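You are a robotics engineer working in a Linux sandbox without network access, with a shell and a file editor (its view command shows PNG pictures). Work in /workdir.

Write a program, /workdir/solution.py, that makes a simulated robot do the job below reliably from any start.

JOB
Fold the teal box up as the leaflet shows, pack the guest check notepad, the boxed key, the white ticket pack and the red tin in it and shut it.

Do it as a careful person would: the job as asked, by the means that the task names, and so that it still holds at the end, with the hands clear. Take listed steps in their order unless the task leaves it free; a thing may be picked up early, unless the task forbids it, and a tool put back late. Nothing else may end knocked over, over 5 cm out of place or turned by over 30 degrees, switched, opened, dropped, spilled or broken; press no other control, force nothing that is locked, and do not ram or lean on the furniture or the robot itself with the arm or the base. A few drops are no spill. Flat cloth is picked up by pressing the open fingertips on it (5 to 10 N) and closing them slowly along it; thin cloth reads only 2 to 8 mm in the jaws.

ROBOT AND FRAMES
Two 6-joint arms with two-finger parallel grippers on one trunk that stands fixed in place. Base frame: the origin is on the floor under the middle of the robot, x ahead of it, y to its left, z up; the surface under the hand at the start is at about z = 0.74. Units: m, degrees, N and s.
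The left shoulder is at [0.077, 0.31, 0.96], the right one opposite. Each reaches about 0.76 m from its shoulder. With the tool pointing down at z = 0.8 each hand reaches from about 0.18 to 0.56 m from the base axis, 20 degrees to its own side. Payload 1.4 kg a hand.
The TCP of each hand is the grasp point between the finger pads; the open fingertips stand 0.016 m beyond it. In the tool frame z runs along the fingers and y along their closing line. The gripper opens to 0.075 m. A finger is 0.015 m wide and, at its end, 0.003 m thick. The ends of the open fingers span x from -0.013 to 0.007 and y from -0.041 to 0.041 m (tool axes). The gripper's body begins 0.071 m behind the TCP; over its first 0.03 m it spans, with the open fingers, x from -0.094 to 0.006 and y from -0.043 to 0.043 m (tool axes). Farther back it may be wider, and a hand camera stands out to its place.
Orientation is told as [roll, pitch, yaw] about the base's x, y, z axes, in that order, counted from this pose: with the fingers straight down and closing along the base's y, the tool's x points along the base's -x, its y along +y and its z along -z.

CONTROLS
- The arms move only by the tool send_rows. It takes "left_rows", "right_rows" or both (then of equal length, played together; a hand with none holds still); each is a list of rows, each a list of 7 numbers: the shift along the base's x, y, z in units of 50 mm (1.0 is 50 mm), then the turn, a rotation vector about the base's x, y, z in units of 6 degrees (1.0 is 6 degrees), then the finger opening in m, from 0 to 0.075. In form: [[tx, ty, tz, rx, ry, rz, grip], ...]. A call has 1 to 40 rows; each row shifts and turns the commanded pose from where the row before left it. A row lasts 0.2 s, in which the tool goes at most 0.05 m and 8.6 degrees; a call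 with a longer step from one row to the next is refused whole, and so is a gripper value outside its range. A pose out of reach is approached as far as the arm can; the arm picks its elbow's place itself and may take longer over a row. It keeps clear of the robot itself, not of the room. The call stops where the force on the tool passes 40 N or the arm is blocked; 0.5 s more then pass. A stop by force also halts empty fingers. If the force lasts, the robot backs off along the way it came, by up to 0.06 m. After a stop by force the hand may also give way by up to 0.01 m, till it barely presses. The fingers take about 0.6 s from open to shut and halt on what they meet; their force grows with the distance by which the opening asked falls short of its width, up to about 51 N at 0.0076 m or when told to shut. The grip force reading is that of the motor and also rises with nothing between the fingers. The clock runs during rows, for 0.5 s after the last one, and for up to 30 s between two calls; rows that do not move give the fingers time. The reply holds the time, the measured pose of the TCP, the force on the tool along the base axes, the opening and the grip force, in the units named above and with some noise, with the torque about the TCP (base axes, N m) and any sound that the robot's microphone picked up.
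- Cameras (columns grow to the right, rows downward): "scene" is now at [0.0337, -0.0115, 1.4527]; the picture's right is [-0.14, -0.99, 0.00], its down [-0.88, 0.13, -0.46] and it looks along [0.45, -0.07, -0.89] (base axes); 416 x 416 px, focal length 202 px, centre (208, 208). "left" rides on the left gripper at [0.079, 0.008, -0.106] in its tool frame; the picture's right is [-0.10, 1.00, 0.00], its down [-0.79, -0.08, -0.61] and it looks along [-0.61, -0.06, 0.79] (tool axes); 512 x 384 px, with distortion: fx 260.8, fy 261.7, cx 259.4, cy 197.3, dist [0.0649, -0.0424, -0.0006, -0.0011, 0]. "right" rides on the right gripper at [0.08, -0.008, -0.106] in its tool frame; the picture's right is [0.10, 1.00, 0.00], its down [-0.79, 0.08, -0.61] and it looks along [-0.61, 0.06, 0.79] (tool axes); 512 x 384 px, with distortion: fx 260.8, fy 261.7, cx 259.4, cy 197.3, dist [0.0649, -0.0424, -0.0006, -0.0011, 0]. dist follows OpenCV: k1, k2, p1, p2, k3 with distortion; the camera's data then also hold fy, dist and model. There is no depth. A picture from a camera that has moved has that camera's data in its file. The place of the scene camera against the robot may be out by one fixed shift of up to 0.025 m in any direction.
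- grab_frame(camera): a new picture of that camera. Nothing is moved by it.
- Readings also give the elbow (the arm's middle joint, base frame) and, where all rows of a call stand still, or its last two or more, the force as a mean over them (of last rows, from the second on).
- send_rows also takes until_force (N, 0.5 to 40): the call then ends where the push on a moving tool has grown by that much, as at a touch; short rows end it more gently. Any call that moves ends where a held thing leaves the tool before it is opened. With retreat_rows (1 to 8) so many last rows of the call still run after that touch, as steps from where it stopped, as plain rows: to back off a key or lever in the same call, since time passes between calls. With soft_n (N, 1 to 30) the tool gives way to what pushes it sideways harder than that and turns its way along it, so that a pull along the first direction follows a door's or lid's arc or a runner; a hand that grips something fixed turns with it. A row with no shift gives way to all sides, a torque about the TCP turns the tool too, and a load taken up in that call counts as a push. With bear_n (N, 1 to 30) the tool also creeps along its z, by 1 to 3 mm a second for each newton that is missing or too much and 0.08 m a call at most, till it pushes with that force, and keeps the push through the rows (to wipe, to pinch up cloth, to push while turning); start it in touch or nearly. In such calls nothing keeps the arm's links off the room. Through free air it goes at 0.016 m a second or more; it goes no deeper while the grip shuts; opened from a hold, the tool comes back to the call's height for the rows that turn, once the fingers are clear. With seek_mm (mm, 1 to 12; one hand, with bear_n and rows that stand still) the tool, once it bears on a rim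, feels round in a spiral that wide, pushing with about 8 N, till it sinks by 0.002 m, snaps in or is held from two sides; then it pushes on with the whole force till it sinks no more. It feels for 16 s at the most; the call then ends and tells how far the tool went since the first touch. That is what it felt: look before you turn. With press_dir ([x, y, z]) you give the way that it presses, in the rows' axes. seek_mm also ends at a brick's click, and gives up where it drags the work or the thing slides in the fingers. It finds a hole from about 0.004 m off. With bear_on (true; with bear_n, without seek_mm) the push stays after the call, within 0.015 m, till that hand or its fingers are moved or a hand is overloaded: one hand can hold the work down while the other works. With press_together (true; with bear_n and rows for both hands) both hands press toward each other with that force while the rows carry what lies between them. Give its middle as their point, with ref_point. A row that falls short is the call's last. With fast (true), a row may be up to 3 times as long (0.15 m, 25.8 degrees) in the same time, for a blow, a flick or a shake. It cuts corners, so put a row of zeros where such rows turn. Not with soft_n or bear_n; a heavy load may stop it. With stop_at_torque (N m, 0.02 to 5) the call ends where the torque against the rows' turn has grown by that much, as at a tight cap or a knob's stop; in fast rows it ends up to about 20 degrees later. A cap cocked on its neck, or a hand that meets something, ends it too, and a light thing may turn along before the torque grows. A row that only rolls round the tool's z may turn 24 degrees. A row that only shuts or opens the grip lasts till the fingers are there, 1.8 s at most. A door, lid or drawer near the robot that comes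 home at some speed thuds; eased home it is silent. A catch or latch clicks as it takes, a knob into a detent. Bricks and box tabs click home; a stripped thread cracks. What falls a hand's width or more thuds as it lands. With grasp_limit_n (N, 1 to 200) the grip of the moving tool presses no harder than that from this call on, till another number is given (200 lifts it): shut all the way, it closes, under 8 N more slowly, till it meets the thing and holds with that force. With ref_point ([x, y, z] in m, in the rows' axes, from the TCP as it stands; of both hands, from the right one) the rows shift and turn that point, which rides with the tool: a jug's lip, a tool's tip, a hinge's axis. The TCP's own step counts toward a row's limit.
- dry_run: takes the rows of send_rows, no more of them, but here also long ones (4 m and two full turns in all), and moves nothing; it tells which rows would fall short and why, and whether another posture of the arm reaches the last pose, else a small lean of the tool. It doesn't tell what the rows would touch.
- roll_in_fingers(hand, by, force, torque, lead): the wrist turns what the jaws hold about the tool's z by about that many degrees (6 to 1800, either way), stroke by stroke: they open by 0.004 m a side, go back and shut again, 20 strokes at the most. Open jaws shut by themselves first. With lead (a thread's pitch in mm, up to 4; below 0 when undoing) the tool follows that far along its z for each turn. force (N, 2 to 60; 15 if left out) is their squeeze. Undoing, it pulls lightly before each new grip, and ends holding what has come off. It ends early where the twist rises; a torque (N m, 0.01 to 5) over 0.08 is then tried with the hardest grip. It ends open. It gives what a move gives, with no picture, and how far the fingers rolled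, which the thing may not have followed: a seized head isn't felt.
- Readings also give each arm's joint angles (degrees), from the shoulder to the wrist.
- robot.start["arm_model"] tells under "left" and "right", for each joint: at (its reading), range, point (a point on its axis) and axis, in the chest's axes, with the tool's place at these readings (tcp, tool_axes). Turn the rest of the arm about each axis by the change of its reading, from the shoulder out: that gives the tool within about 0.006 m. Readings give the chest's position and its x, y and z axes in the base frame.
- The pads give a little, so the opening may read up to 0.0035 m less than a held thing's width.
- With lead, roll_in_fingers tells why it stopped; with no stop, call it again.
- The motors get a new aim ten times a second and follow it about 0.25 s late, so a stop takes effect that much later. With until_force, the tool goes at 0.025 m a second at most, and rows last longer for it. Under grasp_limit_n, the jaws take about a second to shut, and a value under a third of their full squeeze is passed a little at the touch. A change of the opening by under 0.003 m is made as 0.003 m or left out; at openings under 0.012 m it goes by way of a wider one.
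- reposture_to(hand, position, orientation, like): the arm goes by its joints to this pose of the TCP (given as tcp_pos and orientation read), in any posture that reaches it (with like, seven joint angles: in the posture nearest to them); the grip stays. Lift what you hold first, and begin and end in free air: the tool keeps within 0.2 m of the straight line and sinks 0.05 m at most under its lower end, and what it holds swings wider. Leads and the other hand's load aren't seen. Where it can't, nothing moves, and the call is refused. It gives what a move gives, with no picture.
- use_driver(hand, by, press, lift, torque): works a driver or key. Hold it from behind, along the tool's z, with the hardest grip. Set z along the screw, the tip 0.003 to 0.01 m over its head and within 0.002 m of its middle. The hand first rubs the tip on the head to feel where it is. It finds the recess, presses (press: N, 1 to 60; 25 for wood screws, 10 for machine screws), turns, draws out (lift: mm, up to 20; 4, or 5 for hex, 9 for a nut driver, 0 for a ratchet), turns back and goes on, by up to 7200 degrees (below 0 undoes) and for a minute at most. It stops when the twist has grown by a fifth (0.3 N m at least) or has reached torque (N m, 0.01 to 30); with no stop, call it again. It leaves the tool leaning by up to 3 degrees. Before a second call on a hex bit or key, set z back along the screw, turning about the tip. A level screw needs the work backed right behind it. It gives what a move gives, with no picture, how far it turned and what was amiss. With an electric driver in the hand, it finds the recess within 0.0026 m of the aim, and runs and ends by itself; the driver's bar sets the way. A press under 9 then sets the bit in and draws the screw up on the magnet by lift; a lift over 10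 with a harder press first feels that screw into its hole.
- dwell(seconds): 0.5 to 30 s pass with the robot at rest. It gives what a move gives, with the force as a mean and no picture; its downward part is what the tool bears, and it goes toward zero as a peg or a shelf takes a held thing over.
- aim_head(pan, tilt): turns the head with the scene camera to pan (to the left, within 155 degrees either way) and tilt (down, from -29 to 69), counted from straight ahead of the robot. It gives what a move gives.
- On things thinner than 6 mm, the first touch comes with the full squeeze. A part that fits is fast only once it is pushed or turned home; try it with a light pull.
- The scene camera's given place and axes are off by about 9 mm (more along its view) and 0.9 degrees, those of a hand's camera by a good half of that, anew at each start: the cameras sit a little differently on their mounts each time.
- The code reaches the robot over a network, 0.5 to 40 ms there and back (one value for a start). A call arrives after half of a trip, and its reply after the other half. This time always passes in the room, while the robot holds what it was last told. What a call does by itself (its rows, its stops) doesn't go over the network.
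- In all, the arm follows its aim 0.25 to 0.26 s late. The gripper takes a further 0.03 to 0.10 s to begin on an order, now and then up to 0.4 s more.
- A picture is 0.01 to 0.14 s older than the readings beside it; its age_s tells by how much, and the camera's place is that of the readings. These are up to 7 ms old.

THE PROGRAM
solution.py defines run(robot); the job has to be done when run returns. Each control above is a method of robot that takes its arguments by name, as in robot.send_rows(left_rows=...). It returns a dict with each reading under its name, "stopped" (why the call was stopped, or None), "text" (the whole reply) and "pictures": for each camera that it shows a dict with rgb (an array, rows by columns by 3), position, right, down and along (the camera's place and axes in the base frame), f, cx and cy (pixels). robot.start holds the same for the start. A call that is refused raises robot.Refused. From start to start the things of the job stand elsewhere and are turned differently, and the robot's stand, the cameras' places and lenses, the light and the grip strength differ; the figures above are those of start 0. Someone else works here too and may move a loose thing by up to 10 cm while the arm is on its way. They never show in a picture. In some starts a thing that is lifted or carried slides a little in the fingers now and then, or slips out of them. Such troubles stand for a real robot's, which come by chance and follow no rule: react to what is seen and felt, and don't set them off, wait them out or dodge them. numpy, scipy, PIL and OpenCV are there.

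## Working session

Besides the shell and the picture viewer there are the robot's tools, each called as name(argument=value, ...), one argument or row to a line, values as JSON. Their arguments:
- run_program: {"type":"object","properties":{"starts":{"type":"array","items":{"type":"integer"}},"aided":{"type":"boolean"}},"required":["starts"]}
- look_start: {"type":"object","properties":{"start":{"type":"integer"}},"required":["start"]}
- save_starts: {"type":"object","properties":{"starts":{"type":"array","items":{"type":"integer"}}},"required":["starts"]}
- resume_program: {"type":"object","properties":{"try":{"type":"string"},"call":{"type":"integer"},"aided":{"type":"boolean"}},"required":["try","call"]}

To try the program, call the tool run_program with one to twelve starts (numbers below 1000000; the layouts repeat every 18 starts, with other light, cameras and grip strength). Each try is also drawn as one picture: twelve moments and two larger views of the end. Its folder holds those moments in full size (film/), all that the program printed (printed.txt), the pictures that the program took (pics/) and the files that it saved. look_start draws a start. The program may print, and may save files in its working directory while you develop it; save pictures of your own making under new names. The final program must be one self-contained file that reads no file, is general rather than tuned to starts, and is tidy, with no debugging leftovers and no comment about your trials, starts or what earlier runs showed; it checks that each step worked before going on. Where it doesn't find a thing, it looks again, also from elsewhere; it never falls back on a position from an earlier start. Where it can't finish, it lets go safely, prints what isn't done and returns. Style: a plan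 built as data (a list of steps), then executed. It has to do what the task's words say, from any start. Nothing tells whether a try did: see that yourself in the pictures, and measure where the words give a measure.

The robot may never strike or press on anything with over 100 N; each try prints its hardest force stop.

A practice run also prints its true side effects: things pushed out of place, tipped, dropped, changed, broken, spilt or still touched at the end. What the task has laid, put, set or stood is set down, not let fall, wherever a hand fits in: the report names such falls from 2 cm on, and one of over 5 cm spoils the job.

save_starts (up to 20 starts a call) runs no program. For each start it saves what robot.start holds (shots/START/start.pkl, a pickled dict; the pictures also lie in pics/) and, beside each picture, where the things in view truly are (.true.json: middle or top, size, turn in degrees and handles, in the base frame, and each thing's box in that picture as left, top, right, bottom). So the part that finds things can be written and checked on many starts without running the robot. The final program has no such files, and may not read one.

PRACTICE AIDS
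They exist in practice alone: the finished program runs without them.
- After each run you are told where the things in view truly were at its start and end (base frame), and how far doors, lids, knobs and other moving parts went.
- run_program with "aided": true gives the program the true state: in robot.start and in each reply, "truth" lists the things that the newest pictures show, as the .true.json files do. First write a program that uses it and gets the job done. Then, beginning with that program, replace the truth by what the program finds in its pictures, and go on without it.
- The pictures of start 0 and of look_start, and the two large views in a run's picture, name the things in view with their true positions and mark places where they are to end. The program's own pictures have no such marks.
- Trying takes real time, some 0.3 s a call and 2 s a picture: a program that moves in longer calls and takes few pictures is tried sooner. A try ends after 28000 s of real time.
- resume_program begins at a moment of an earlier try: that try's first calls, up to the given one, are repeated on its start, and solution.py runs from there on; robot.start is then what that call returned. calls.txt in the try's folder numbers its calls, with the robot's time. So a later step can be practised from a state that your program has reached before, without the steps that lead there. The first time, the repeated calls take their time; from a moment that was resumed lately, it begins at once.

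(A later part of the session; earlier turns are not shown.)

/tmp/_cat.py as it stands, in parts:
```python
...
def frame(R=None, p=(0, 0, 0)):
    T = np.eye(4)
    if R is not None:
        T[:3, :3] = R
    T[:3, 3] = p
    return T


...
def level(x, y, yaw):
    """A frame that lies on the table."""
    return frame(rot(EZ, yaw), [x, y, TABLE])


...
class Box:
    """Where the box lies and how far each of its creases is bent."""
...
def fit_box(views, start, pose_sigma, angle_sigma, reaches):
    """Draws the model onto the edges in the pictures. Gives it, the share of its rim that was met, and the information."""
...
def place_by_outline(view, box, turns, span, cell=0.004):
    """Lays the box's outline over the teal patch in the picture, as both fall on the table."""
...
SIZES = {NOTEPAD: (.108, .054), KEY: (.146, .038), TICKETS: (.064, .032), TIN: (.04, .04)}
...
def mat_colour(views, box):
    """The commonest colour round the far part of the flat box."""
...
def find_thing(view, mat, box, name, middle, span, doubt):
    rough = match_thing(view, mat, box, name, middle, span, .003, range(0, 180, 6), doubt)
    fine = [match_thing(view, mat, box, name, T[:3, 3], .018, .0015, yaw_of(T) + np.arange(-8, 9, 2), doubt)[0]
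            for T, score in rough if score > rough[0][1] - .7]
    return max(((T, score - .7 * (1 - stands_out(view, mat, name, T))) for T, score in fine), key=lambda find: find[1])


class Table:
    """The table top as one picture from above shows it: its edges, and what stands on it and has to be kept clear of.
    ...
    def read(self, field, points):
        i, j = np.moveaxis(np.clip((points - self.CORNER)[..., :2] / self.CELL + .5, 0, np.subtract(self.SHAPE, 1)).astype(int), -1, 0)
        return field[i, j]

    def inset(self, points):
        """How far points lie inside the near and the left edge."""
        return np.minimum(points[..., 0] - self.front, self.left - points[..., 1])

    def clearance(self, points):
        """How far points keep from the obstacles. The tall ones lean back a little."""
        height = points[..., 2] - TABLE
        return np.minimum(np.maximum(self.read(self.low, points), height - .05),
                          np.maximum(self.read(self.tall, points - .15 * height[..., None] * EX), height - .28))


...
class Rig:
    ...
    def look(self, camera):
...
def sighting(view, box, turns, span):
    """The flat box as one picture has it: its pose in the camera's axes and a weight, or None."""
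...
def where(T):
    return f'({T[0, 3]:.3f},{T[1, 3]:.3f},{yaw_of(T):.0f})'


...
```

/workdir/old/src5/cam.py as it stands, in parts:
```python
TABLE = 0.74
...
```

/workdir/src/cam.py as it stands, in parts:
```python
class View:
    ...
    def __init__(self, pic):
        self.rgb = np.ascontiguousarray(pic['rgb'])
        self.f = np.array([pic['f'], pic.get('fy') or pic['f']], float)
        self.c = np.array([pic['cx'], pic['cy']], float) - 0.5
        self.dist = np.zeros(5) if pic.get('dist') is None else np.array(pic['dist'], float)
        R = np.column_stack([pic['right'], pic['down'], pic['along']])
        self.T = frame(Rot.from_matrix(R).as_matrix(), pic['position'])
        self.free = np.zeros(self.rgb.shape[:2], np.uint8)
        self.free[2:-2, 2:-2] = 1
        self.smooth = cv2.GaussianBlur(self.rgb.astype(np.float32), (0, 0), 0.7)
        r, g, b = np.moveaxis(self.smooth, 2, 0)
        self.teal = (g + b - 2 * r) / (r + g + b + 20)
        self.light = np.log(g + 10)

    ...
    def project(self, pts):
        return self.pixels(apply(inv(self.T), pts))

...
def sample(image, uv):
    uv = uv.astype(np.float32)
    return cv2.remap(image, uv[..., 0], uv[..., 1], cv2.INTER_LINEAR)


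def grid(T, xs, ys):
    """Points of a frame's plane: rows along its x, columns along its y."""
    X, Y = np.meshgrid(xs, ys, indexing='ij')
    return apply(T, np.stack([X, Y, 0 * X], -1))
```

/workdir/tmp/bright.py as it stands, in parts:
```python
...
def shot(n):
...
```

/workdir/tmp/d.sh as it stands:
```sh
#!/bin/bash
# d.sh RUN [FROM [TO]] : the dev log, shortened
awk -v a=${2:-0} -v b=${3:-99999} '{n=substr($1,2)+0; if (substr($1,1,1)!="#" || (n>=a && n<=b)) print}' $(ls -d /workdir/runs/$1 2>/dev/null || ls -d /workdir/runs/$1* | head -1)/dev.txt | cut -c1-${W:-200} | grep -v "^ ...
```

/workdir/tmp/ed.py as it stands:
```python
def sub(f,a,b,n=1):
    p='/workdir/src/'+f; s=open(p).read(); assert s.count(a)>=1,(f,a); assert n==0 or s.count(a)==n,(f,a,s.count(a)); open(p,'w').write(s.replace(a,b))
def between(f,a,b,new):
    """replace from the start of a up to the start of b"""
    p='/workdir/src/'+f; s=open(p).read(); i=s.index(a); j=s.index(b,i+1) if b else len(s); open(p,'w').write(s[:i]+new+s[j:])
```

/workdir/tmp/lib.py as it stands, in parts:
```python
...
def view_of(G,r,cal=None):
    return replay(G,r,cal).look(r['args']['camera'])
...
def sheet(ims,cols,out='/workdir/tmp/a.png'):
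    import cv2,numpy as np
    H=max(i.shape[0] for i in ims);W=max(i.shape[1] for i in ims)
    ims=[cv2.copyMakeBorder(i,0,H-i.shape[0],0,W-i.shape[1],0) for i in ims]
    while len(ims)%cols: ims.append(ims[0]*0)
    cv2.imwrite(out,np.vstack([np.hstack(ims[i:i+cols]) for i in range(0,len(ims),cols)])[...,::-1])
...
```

View /workdir/tmp/a.png

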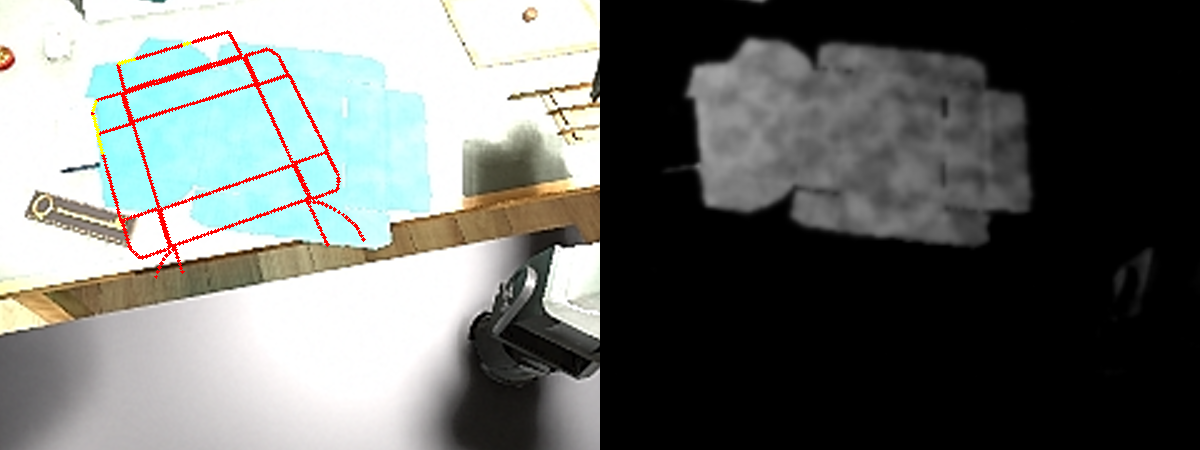

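```bash
cd /workdir && cat > tmp/p.py <<'E'
import sys; sys.path.insert(0,'tmp')
from ed import *
sub('cam.py',"        self.teal = (g + b - 2 * r) / (r + g + b + 20)\n","        washed_out = np.interp(np.minimum(g, b), (232, 252), (1, 1.9)).astype(np.float32)\n        self.teal = washed_out * (g + b - 2 * r) / (r + g + b + 20)\n")
E
python3 tmp/p.py; cat > tmp/x.py <<'E'
import sys; sys.path.insert(0,'tmp')
from bright import *
L=log('082_start1005'); ims=[]
def tmap(v,tb):
    P=grid(frame(None,[0,0,TABLE]),np.arange(.90,.12,-.002),np.arange(.55,-.85,-.002)); im=sample(v.rgb,v.project(P)).copy()//4*3
    im[tb.clearance(P)<.001,0]=255; im[tb.clearance(P+[0,0,.1])<.001,2]=255; im[abs(tb.inset(P))<.002]=(255,255,0); im[tb.read(tb.bare,P),1]=230; return im
for k in (3,5,7):
    v=view_of(G,L[k-1])
    rough,sc=place_by_outline(v,Box(level(.42,-.15,0)),range(0,360,4),.35)
    found,share,info=fit_box([v],rough,(.03,.03,.03,4,4,5),{},(6,4,3,3,2,2))
    print(where(rough.T),sc,where(found.T),found.T[2,3],share)
    if k==3:
        mat=mat_colour([v],found); tb=Table(v,mat,found,{}); print(mat,tb.front,tb.left); ims.append(tmap(v,tb))
        for n in SIZES:
            T,s=find_thing(v,mat,found,n,np.array([.48,-.08,TABLE]),.42,lambda P:9*((tb.inset(P)<-.005)|(P[...,0]>.78))+.4*tb.read(tb.clutter,P)); print(n,where(T),round(s,2))
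rig,box,tr=shot(51); v=rig.look('scene'); box=sighting(v,box,range(-6,7,2),.06); box=Box(v.T@box[1]); tb=Table(v,mat_colour([v],box),box,{}); print(tb.front,tb.left); ims.append(tmap(v,tb))
sheet(ims,2)
E
python3 tmp/x.py
```

```text
(0.400,-0.190,-20) 0.121999785 (0.389,-0.189,-18) 0.7621129106001636 0.7110552763819096
[254.642 254.717 254.64 ] 0.245 0.61
guest check notepad (0.585,-0.016,76) -0.8
boxed key (0.319,0.129,64) 1.58
white ticket pack (0.435,0.220,58) -0.78
red tin (0.609,0.241,-8) 1.24
(0.404,-0.190,-16) 0.12164745 (0.389,-0.187,-17) 0.7612237992750429 0.7167919799498746
(0.396,-0.194,-20) 0.11499691 (0.386,-0.193,-18) 0.7610115601859929 0.6977329974811083
0.26 0.29000000000000015
```

View /workdir/tmp/a.png

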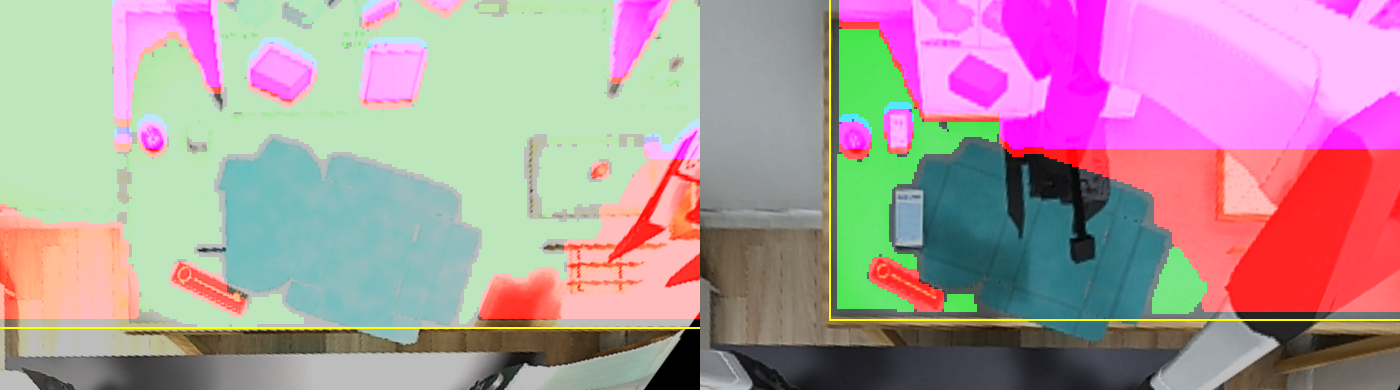

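```bash
cd /workdir && W=200 tmp/d.sh 082_start1006 660 731; echo; W=200 tmp/d.sh 082_start1004 660 731 | grep -v "spot\|carry" | tail -32; grep -n "grab" runs/082_start1006/calls.txt | tail -9 | tr '\n' ' '
```

```text
#660   spot red tin left (0.519,0.161,-8) 1.67 (0.484,-0.387,-8) 0.25 
#670   spot red tin left (0.290,0.115,-8) 1.64 (0.510,-0.267,-8) 0.47 
#670  carry red tin right 0 cost 0.0 room 99 merit 12.0 (0.290,0.115,-8) -> (0.425,-0.305,6)
#673   spot red tin right (0.294,0.116,-8) 1.64 (0.339,-0.325,-8) 0.50 
#680   see right (0.431,-0.338,6) shares [0.52]  
#686   spot red tin right (0.535,-0.418,-8) 0.21 (0.428,-0.308,-8) 1.28 
#686 STEP 17 shut the lid t=1245
#688   see (0.429,-0.338,6) shares [0.66]  
#688  choose the lid right front along 0.000 slant 15 flip -1 cost 3.0 room 99 merit 9.0
#691   see right (0.433,-0.342,6) shares [0.71]  
#692    front pushed [-74 151   1 151] lean -0.2 gap 75.0 1.6 F [-4 -2 10] 0.45 
#694   see right (0.431,-0.347,7) shares [0.4, 0.13, 0.16, 0.13, 0.13] [29, -82, -37, -51, -82] back:88>82 lid:57>52
#694   see right (0.431,-0.347,7) shares [0.4, 0.13, 0.16, 0.13, 0.13] [29, -82, -37, -51, -62] back:88>82 lid:57>52
#694   see right (0.431,-0.351,7) shares [0.52]  back:88>81 lid:57>51 wing+:92>53
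#694  choose the back wall left  cost 0.3 room 99 merit 9.0
#697    front tuck [ 34. -25.] [0. 0.] [-87 154 -29 150] lean -3.9 gap 58.4 25.2 F [-3  1 12] 1.16 
#698    front tuck [ 25. -22.] [ 4. -6.] [-77 149 -23 136] lean -13.5 gap 56.2 20.7 F [-1  0 11] 1.03 
#699    front tuck [ 21. -22.] [ 4. -6.] [-75 146 -27 126] lean -22.8 gap 51.8 17.1 F [-1  0 10] 0.79 
#700    front tuck [ 22. -25.] [ 4. -6.] [-78 148 -38 125] lean -29.9 gap 46.3 21.8 F [ 0  1 10] 0.72 
#701    front tuck [ 17. -24.] [ 4. -6.] [-79 147 -42 122] lean -34.3 gap 44.7 47.4 F [-1  1  9] 0.65 
#702    front tuck [ 17. -24.] [ 4. -6.] [-79 147 -42 122] lean -34.3 gap 44.7 47.6 F [0 0 8] 0.62 
#703    front tuck [ 20. -32.] [ 4. -6.] [-75 143 -41 114] lean -40.0 gap 44.5 46.3 F [-2 -1 11] 0.15 
#704    front tuck [ 23. -43.] [ 4. -6.] [-74 142 -40 114] lean -39.8 gap 44.4 46.4 F [ 1  0 15] 0.19 
#705    front tuck [ 31. -50.] [ 4. -6.] [-80 141 -43 115] lean -35.3 gap 44.8 47.9 F [ 2 -2 18] 1.15 
#706    front tuck [ 14. -20.] [ 4. -6.] [-78 144 -43 117] lean -37.0 gap 44.3 45.8 F [-1 -2  6] 0.58 
#707    front tuck [ 14. -20.] [ 4. -6.] [-78 144 -43 117] lean -37.0 gap 44.3 45.4 F [-1  0  5] 0.57 
#708    front tuck [ 19. -32.] [ 4. -6.] [-75 143 -43 114] lean -42.0 gap 44.1 44.0 F [-2  1 11] -0.03 
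#709    front tuck [ 21. -41.] [ 4. -6.] [-75 142 -42 113] lean -41.5 gap 44.1 44.3 F [ 0  0 16] 0.04 
#710    front tuck [ 28. -50.] [ 4. -6.] [-79 140 -42 115] lean -35.4 gap 44.4 46.2 F [ 2 -2 17] 1.10 
#711    front tuck [ 11. -18.] [ 4. -6.] [-77 142 -43 115] lean -38.7 gap 43.6 52.5 F [-2  0  6] 0.31 
#712    front tuck [  9. -18.] [ 4. -6.] [-76 143 -42 115] lean -38.8 gap 43.6 52.8 F [-1  0  8] 0.28 
#713    front tuck [ 18. -30.] [ 4. -6.] [-77 144 -46 113] lean -44.6 gap 43.5 52.3 F [-3  0 10] -0.00 
#714    front tuck [ 21. -40.] [ 4. -6.] [-75 142 -44 112] lean -43.1 gap 43.5 52.2 F [ 0  0 14] 0.03 
#715    front tuck [ 28. -48.] [ 4. -6.] [-79 139 -44 114] lean -36.1 gap 43.4 51.5 F [ 2 -2 16] 1.03 
#716    front left [-98 121 -31 117] lean -4.1 gap 66.9 15.7 F [-3 -3 21] 1.70 
#718    front lowered [-98 115 -31 112] lean -2.4 gap 67.9 20.9 F [-3 -2 31] 2.13 
#719   ! stop ['shut', 'carry_out', 'steps'] stopped in row 7 (right hand): the held thing left the tool; the commanded pose is now the measured one []
#726   see right (0.439,-0.401,10) shares [0.28, 0.13, 0.12, 0.07, 0.13, 0.25, 0.14] [3, -6, -47, -70, -79, 0, -23] back:84>85 lid:60>58 flap:53>52
#726   see right (0.454,-0.458,12) shares [0.6, 0.51, 0.39, 0.15, 0.13, 0.49, 0.32] [50, 31, 20, -30, -79, 28, 11] back:84>81 lid:60>58 flap:53>54
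#727 FAILED the lid did not stay shut
#728   see (0.381,-0.414,11) shares [0.32]  
#728   see (0.370,-0.407,-0) shares [0.28]  
#728   see (0.372,-0.402,-3) shares [0.31]  
#728 FAILED the box does not look as it should
#729   see (0.383,-0.415,8) shares [0.29]  
#729   see (0.370,-0.406,-0) shares [0.27]  
#729   see (0.377,-0.412,12) shares [0.31]  
#729 FAILED the box does not look as it should
#730   see (0.383,-0.415,9) shares [0.31]  
#730   see (0.371,-0.407,-0) shares [0.27]  
#730   see (0.372,-0.401,-4) shares [0.31]  
#730 FAILED the box does not look as it should
#730 STOPPED the box does not look as it should
#730 END t=1349 None

#666   see right (0.429,-0.333,25) shares [0.49]  
#672 STEP 17 shut the lid t=1166
#674   see (0.429,-0.336,25) shares [0.59]  
#674  choose the lid right front along 0.000 slant 15 flip -1 cost 3.0 room 99 merit 9.0
#677   see right (0.432,-0.335,25) shares [0.69]  
#678    front pushed [-52 124  22 130] lean 4.8 gap 74.8 0.3 F [-1 -1  0] 0.02 
#680   see right (0.429,-0.336,25) shares [0.63, 0.17, 0.21, 0.16, 0.17] [83, -42, -24, -29, -60] back:88>90 lid:57>56
#680  choose the back wall left  cost 0.0 room 99 merit 12.0
#683    front tuck [-1. -0.] [0. 0.] [-49 121   6 126] lean 5.3 gap 56.0 0.1 F [2 1 0] 0.03 
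#684    front tuck [-1. -3.] [-1. -0.] [-53 122   3 117] lean -4.9 gap 56.0 0.1 F [ 0  0 -1] -0.03 
#685    front tuck [-3. -1.] [-2. -3.] [-53 118  -3 105] lean -14.4 gap 51.9 0.5 F [ 1 -1  1] -0.01 
#686    front tuck [-3.  1.] [-5. -4.] [-57 114 -13  99] lean -19.8 gap 46.1 0.1 F [ 0 -1  1] -0.08 
#687    front tuck [-2. -1.] [-7. -3.] [-56 114 -23  99] lean -24.3 gap 36.2 0.0 F [1 0 0] -0.05 
#688    front tuck [-2.  0.] [-8. -4.] [-57 112 -24  97] lean -24.3 gap 36.2 0.1 F [1 1 1] -0.06 
#689    front tuck [1. 1.] [-10.  -4.] [-53  99 -21  81] lean -29.8 gap 36.5 1.2 F [ 0 -1  1] -0.06 
#690    front tuck [ 4. -1.] [-9. -3.] [-50  89 -21  73] lean -29.1 gap 33.6 2.1 F [3 2 1] 0.04 
#691    front tuck [4. 2.] [-7. -4.] [-48  76 -16  63] lean -21.6 gap 34.5 2.5 F [2 0 1] 0.07 
#692    front left [-47  74  18  85] lean 9.2 gap 65.5 0.2 F [ 0  1 -1] 0.04 
#694    front lowered [-44  58  20  71] lean 12.0 gap 65.5 0.1 F [-1  0  1] 0.07 
#700   see right (0.430,-0.340,24) shares [0.33, 0.35, 0.33, 0.36, 0.31, 0.31, 0.64] [11, 23, 23, 28, 14, 6, 89] back:84>90 lid:60>89 flap:53>88
#701 END t=1253 None
690:690 1252.7 s grab_frame 691:691 1252.8 s grab_frame 693:693 1260.9 s grab_frame 694:694 1260.9 s grab_frame 725:725 1342.0 s grab_frame 726:726 1342.0 s grab_frame 728:728 1348.9 s grab_frame 729:729 1350.4 s grab_frame 730:730 1351.8 s grab_frame 
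```

```bash
cd /workdir && ls && wc -l src/*.py && cat src/shut.py
```

```text
__pycache__
build.sh
final.sh
old
pics
runs
shots
solution.py
src
start0
tmp
    88 src/body.py
    79 src/box.py
   105 src/calib.py
    56 src/cam.py
   173 src/dev.py
    31 src/e_drag.py
    32 src/e_dry.py
    12 src/e_rows.py
     4 src/e_survey.py
   157 src/fit.py
   479 src/fold.py
   277 src/job.py
   141 src/kin.py
   338 src/pack.py
    79 src/plan.py
   187 src/rig.py
   137 src/shut.py
   153 src/table.py
  2528 total


LID = LID_END - LID_Y
SHUT = {'back': 89, 'lid': 91, 'flap': 88}
HALF, TUCKED = 57, 117
PUSHED = {'back': 88, 'lid': HALF}

# How the lid may stand once it has been pushed at and let go.
AJAR = {'back': 84, 'lid': 60, 'flap': 53}, {'back': 70, 'lid': 50}, {'back': 53, 'lid': 50}, {'back': 50, 'lid': 30}, {'back': 42, 'lid': 5}


def on_lid(lid, radius, down=0.0, flap=90, back=90):
    """(outward, up) from the front wall's crease: a spot on the lid's outside, or so far down the flap's."""
    way = 180 - back - lid
    place = np.array([-2 * HY, 0]) + polar(LID_Y - HY, 180 - back) + polar(radius, way)
    return place + (polar(down, way - flap) + polar(CARD / 2, way - flap + 90) if down else polar(CARD / 2, way + 90))


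def push_path(s, box, scoop):
    """One finger goes behind the lid's end and pushes it up and over, till the flap nears the front wall."""
    def behind(back, lid, off=0.0):
        lean = np.interp(back + lid, (25, 95, 150), (scoop, 10, 5))
        slope = min(180 - back - lid, 90 + lean)
        return s.pose(lean, on_lid(lid, LID, back=back) - polar(.02, slope) + polar(off, slope + 90), -OPEN / 2)

    start = box.angles['back'], box.angles['lid']
    upright = 88, max(start[1], 8)
    states = np.vstack([np.linspace(start, upright, 5), np.linspace(upright, (90, HALF), 4)[1:]])
    return [behind(*start, .018) @ frame(None, -back * EZ) for back in (.075, 0)] + [behind(*state) for state in states]


def pinching(lid, radius, flap, down):
    """The two fingertips' places: one on the lid, the other on the flap."""
    return np.array([on_lid(lid, radius), on_lid(lid, LID, down, flap)])


def tuck_tips(box, bend=TUCKED):
    """Ways for the fingertips: the outer one bends the flap in, both lead it behind the front wall, and the outer one lets go."""
    start = on_lid(HALF, .122)
    bending = [(HALF, .122, 10, .036)] * int(box.angles['flap'] < 45) + [(HALF, .119, 45, .036), (HALF, .116, 65, .037), (HALF, .113, 85, .037)]
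    bending += [(HALF, .11, 102, .036)] + [(HALF, .108, bend, .035)] * 2
    leading = [(65, .108, bend, .033), (72, .107, bend, .028), (78, .106, bend - 7, .02)]
    return ([np.array([start, start + polar(OPEN, 5)])] + [pinching(*state) for state in bending], [pinching(*state) for state in leading],
            [np.array([on_lid(80, .106), outer]) for outer in ((.003, .068), (.02, .086))])


def shut_ways(box):
    for slant, flip in itertools.product((0, 15, -15, 25, -25, 32), (1, -1)):
        s = Stance(box, 'front', 0, slant, flip)
        tuck = [s.pose(*s.spanning(*tips)[:2]) for way in tuck_tips(box) for tips in way]
        for scoop in (30, 20):
            yield Way((s, scoop), 'right', push_path(s, box, scoop) + tuck, abs(slant) / 5 + (30 - scoop) / 5)


def brace_ways(box):
    """The left hand's fingertips behind the back wall, so that the box cannot give way."""
    for lean, flip in itertools.product((45, 50, 53, 38), (1, -1)):
        point = apply(box.T, [0, HY + .001 + .006 * np.cos(np.radians(lean)), .04])
        T = tip_pose(box.T[:3, :3] @ rot(EX, -lean) @ axes(-EZ, flip * EY), point)
        poses = [shifted(T, box.T[:3, :3] @ [0, .035, .015]), T]
        yield Way(poses, 'left', poses, abs(lean - 50) / 10 + (flip < 0))


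def push_lid(job):
    """Ends with a fingertip on the lid, which stands two thirds shut. Gives the hand's stance."""
    rig = job.rig
    s, scoop = job.choose(shut_ways(job.box), 'the lid')
    rig.travel({'right': push_path(s, job.box, scoop)[0]}, grip={'right': OPEN}, height=TABLE + .25, rest=2)
    job.observe('right')
    if job.box.angles['lid'] < 10:
        job.box = gauged(job.views, job.box, 'back', np.arange(10, 56, 2), -3)
    s.anchor(job.box)
    path, before = push_path(s, job.box, scoop), {name: job.box.angles[name] for name in PUSHED}
    job.expect(PUSHED, before, *AJAR[2:])
    job.right(path, step=.015, rest=2)
    trace(job, s, 'pushed', True)
    job.observe('right')
    job.expect({}, before, *AJAR)
    if job.box.angles['back'] < 75:
        raise Failed('the lid did not come up with the finger')
    s.anchor(job.box)
    return s


def follow(job, s, way, lag):
    """Takes the fingertips along a way, making up for what the flap's spring holds the soft arm back. Gives that lag."""
    for a, b in zip(way, way[1:]):
        spans = [s.spanning(*tips) for tips in np.linspace(a, b, 4)[1:]]
        job.right([s.pose(lean, place + lag) for lean, place, _ in spans], [gap for _, _, gap in spans], rest=1, grasp_limit_n=200)
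        miss = b[1] - s.tip(job.rig, job.rig.gap('right') / 2)
        trace(job, s, f'tuck {(1000 * miss).round()} {(1000 * lag).round()}', True)
        lag = np.clip(lag + .8 * miss, (-.016, -.006), .004)
    return lag


def tuck(job, s):
    """Gets the flap behind the front wall. If its edge lands on the wall, it is lifted and bent farther."""
    bending, leading, leaving = tuck_tips(job.box)
    lag = follow(job, s, bending, np.zeros(2))
    for bend in (TUCKED + 6, TUCKED + 12, None):
        lag = follow(job, s, bending[-1:] + leading, lag)
        if s.tip(job.rig, job.rig.gap('right') / 2)[1] < leading[-1][1, 1] + .007 or not bend:
            break
        last = leading[-1]
        bending, leading, _ = tuck_tips(job.box, bend)
        lag = follow(job, s, [last] + bending[-2:], lag)
    spans = [s.spanning(*tips) for tips in leaving]
    job.right([s.pose(lean, place) for lean, place, _ in spans], [gap for _, _, gap in spans], step=.006, rest=1)
    trace(job, s, 'left', True)


def shut(job):
    """Pushes the lid over, tucks its flap in behind the front wall and lowers it."""
    rig = job.rig
    rig.park(*HANDS)
    job.observe()
    if job.box.angles['lid'] > 82:
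        return
    arrange(job, shut_ways(job.box), brace_ways(job.box))
    s = push_lid(job)
    away, behind = job.choose(brace_ways(job.box), 'the back wall')
    rig.travel({'left': away}, grip={'left': .06}, height=TABLE + .08)
    rig.move({'left': [behind]}, step=.015, rest=1)
    job.expect(AJAR[0], *AJAR[1:], {**AJAR[0], 'flap': 25}, SHUT)
    tuck(job, s)
    lowering = [s.pose(12, on_lid(lid, .106), -rig.gap('right') / 2) for lid in (84, 91)]
    job.right(lowering, step=.005, rest=2)
    rig.call('dwell', seconds=15)
    trace(job, s, 'lowered', True)
    job.right([shifted(lowering[-1], up * EZ) for up in (.01, .09)], step=.01, rest=2)
    rig.move({'left': [away]})
    rig.park('left')
    rig.call('dwell', seconds=10)
    job.observe('right')
    rig.park('right')
    if job.box.angles['lid'] < 82:
        raise Failed('the lid did not stay shut')
```

```bash
cd /workdir && cat src/plan.py src/dev.py
```

```text
def survey(job):
    """Calibrates on the flat box and maps the table."""
    job.box, views = calibrate(job.rig)
    job.mats = {camera: mat_colour(views[camera], job.box) for camera in views}
    job.rig.table = Table(views['scene'][-1], job.mats['scene'], job.box, {})


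def find_things(job):
    """Finds the things, and maps the table again without them."""
    rig = job.rig
    for name in SLOTS:
        locate(job, name)
    rig.park(*HANDS)
    rig.aim_head(*HEAD_POSES[0])
    rig.table = Table(rig.look('scene'), job.mats['scene'], job.box, job.things)


def let_go(job):
    """Opens the hands where they are, draws them back from the work and parks them."""
    rig = job.rig
    for hand in ('right', 'left'):
        if rig.pose(hand)[2, 3] < TABLE + .17:
            rig.move({hand: [rig.pose(hand)]}, grip={hand: min(rig.gap(hand) + .02, OPEN)}, rest=2)
            back = rig.pose(hand) @ frame(None, -.03 * EZ)
            rig.move({hand: [back, shifted(back, .04 * EZ)]}, step=.02)
        try:
            rig.park(hand)
        except Failed:
            rig.call('reposture_to', hand=hand, position=rig.park_pose(hand)[:3, 3].tolist(), orientation=[0, 0, 30 * SIDE[hand]])
            rig.aim[hand] = rig.read_pose(hand)


PLAN = [('find the box', survey, ()),
        ('find the things', find_things, ()),
        ('fold up one side', fold_side, (1,)),
        ('turn the box so that its lid is on the left', turn_lid_left, ()),
        ('fold up the other side', fold_side, (2,)),
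        ('loosen the inner wall', loosen_inner_wall, ()),
        ('turn in the ears', fold_ears, ()),
        ('fold up the front wall and roll the inner wall over the ears', fold_front, ()),
        ('fold up the first wing', fold_panel, ('wing-',)),
        ('fold up the second wing', fold_panel, ('wing+',)),
        ('fold up the flap', fold_panel, ('flap',)),
        ('fold up the back wall', fold_back, ()),
        ('lay the box ready', lay_ready, ()),
        *((f'pack the {name}', pack, (name,)) for name in SLOTS),
        ('shut the lid', shut, ())]
ATTEMPTS = 4


def carry_out(job, step, arguments):
    """Does a step. After a failure the hands let go, the box is looked at anew and the step is tried again."""
    for attempt in range(ATTEMPTS):
        try:
            if attempt:
                let_go(job)
            if attempt and job.mats:
                job.observe()
            return step(job, *arguments)
        except (Failed, ValueError) as failure:
            note('failed', job, failure)
            if attempt == ATTEMPTS - 1:
                raise
            print(f'Trying again: {failure}.')


def run(robot):
    job = Job(robot)
    for k, (_, step, arguments) in enumerate(PLAN):
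        try:
            carry_out(job, step, arguments)
        except Exception as failure:
            print(f'Stopped: {failure}. Not done: ' + '; '.join(what for what, _, _ in PLAN[k:]) + '.')
            with contextlib.suppress(Failed):
                let_go(job)
            return
    print('The box is folded, packed and shut.')


import pickle, time, traceback, sys, copy, base64
LOG, TRUE, STATE = [], {}, dict(step=0, shift=np.eye(4), grip={})
OUT = open('dev.txt', 'w')
np.set_printoptions(precision=3, suppress=True, linewidth=200)
TN = {'front': 'front wall', 'top': 'wall top', 'inner': 'inner wall', 'back': 'back wall', 'lid': 'lid', 'flap': 'lid flap'}
for _n, _w in (('-', 'left'), ('+', 'right')):
    TN.update({'side' + _n: _w + ' side', 'wing' + _n: _w + ' lid wing', 'front ear' + _n: _w + ' front ear', 'back ear' + _n: _w + ' back ear'})
_call = Rig.call
LOOKING = True
JOB = None


def say(*a):
    print(f'#{len(LOG)}', *a, file=OUT, flush=True)


def snapshot():
    job = JOB
    if LOG and job:
        rig = job.rig
        LOG[-1]['after'] = dict(bases=dict(rig.bases), offsets=dict(rig.offsets), mounts=dict(rig.mounts), aim=copy.deepcopy(rig.aim), grip={**rig.grip, **STATE['grip']}, true=dict(TRUE),
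                                box=job.box and (job.box.T, dict(job.box.angles)), doubts=job.doubts, mats=job.mats, things=dict(job.things),
                                table=rig.table and dict(vars(rig.table)), head=rig.head, step=STATE['step'], shift=STATE['shift'])


def restore(job, a):
    rig = job.rig
    rig.offsets, rig.mounts, rig.aim, rig.grip, rig.head = a['offsets'], a['mounts'], dict(a['aim']), dict(a['grip']), a['head']
    rig.bases = a.get('bases', rig.bases)
    job.box, job.doubts, job.mats, job.things = a['box'] and Box(*a['box']), a['doubts'], a['mats'], dict(a['things'])
    if a['table']:
        rig.table = Table.__new__(Table)
        vars(rig.table).update(a['table'])
        rig.table.cells = grid(frame(None, Table.CORNER), *(np.arange(n) * Table.CELL for n in Table.SHAPE))
    TRUE.update(a['true'])
    STATE.update(step=a['step'], shift=a['shift'])


def _logged(self, control, **kw):
    snapshot()
    try:
        r = _call(self, control, **kw)
    except Failed as e:
        say('  !! refused', str(e)[:250])
        raise
    for h in HANDS:
        if h + '_rows' in kw and control == 'send_rows':
            STATE['grip'][h] = kw[h + '_rows'][-1][6]
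    rec = {k: v for k, v in r.items() if k not in ('pictures', 'truth', 'arm_model')}
    if control == 'grab_frame':
        for t in r.get('truth') or []:
            TRUE[t['name']] = t
        rec.update(pictures={kw['camera']: r['pictures'][kw['camera']]}, true=dict(TRUE))
    f, stack = sys._getframe(1), []
    while f and len(stack) < 8:
        stack.append(f.f_code.co_name)
        f = f.f_back
    rec.update(control=control, args=kw, bases=dict(self.bases), offsets=dict(self.offsets), mounts=dict(self.mounts), stack=stack)
    LOG.append(rec)
    if control == 'send_rows' and (r['stopped'] or 'out of reach' in r['text']):
        say('  ! stop', [s for s in stack if s not in ('send', 'move', 'right')][:3], (r['stopped'] or '')[:110], [l[:150] for l in r['text'].split('\n') if 'reach' in l or 'meet' in l])
    if r.get('heard'):
        say('  heard', r['heard'])
    return r


Rig.call = _logged


def true_box():
    b = TRUE.get('teal box')
    return b and Box(frame(rot(EZ, b['yaw']), [*b['centre'][:2], TABLE]), {n: TRUE.get('teal box ' + t, {}).get('now', 0.0) for n, t in TN.items()})


def true_thing(name):
    t = TRUE.get(name)
    return t and frame(rot(EZ, t['yaw'] + 90 * (t['size'][1] > t['size'][0])), [*t['centre'][:2], t['centre'][2] - THICK / 2])


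def where(T):
    return f'({T[0, 3]:.3f},{T[1, 3]:.3f},{yaw_of(T):.0f})'


def told(job, way):
    how = way.how.how if isinstance(way.how, Way) else way.how[0] if isinstance(way.how, tuple) else way.how
    text = f'{how.name} along {how.along:.3f} slant {how.slant} flip {how.flip}' if isinstance(how, Stance) else how if np.isscalar(how) else ''
    return f'{way.hand} {text} cost {way.cost:.1f} room {min(way.room, 99):.0f}'


def note(kind, job, *a):
    if kind == 'observe':
        cameras, fits, best = a
        box, t, text = fits[best][0], true_box(), ''
        if t:
            e = untwist(inv(STATE['shift'] @ t.T) @ box.T) * [1000, 1000, 1000, 57.3, 57.3, 57.3]
            text = f'err {e[[0, 1, 5]].round().astype(int)} '
        loose = set().union(*job.doubts)
        text += ' '.join(f'{n}:{job.box.angles[n]:.0f}>{box.angles[n]:.0f}' + (f'/{t.angles[n]:.0f}' if t else '') for n in box.angles
                         if n in loose or abs((t or box).angles[n] - job.box.angles[n]) > 7)
        say('  see', *cameras, where(box.T), 'shares', [round(float(s), 2) for _, s in fits], [round(evidence(job.views, b)) for b, _ in fits] if len(fits) > 1 else '', text)
    elif kind == 'choose':
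        say(' choose', a[0], a[1] and f'{told(job, a[1])} merit {job.merit(a[1])[0]:.1f}')
    elif kind == 'slide':
        say(' slide', told(job, a[0]), where(job.box.T), '->', where(a[1]))
    elif kind == 'arrange':
        now, worths, gains, places = a
        if not len(places):
            return say(' arrange: no places')
        say(' arrange', sys._getframe(2).f_code.co_name, where(job.box.T), f'worth {now[0]:.1f} best {worths.max():.1f}', where(places[gains.argmax()]), f'gain {gains.max():.1f}')
    elif kind == 'spot':
        name, view, finds = a
        t = true_thing(name)
        say('  spot', name, view.camera, *(f'{where(T)} {s:.2f}' for T, s in finds), '' if t is None or STATE['shift'] is None else f'true {where(STATE["shift"] @ t)} z {t[2, 3]:.3f}')
    elif kind == 'carry':
        say(' carry', a[0], told(job, a[2]), f'merit {a[1]:.1f}', where(job.things[a[0]]), '->', where(a[3]))
    elif kind == 'nudge':
        say(' nudge', a[0], where(job.box.T))
    elif kind == 'failed':
        say('FAILED', a[0] if isinstance(a[0], Failed) else traceback.format_exc())
        print(len(LOG), end=' ')
    else:
        say(' ', kind, *a)


def trace(job, s, tag, look=False):
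    rig = job.rig
    g = rig.gap('right')
    tips = np.r_[s.tip(rig, -g / 2), s.tip(rig, g / 2)] * 1000
    F = s.K[:3, :3].T @ rig.force('right')
    text = f"   {s.name} {tag} {tips.round().astype(int)} lean {s.lean(rig):.1f} gap {g * 1000:.1f} {rig.reply['right_grip_force']} F {F.round().astype(int)} {rig.torque('right') @ s.K[:3, 1]:.2f} "
    if look and LOOKING and TRUE:
        rig.call('grab_frame', camera='right')
        t = true_box()
        text += ' '.join(f'{n}:{a:.0f}' for n, a in t.angles.items() if abs(a - job.box.angles[n]) > 4) + ' ' + where(t.T if STATE['shift'] is None else STATE['shift'] @ t.T)
    if tag != 'prying':
        say(text)


def steps(job, first=None, last=None):
    for k in range(STATE['step'] if first is None else first, len(PLAN) if last is None else last + 1):
        what, step, arguments = PLAN[k]
        STATE['step'] = k
        say(f'STEP {k} {what}', f"t={job.rig.reply['clock']:.0f}")
        carry_out(job, step, arguments)
    print('done', len(LOG))


def main(job):
    steps(job)


def run(robot):
    global JOB
    job = JOB = Job(robot)
    if RESUME:
        import zlib
        r = pickle.loads(zlib.decompress(base64.b64decode(RESUME)))
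        restore(job, r)
        LOG.extend({'control': 'none', 'text': ''} for _ in range(r['n']))
    try:
        main(job)
    except Failed as e:
        print('STOPPED in step', STATE['step'], e)
        say('STOPPED', e)
    except Exception:
        print(traceback.format_exc(limit=-3))
        say(traceback.format_exc())
    finally:
        snapshot()
        say('END', f"t={job.rig.reply['clock']:.0f}", job.rig.reply.get('stops so far'))
        pickle.dump(LOG, open('log.pkl', 'wb'))
```

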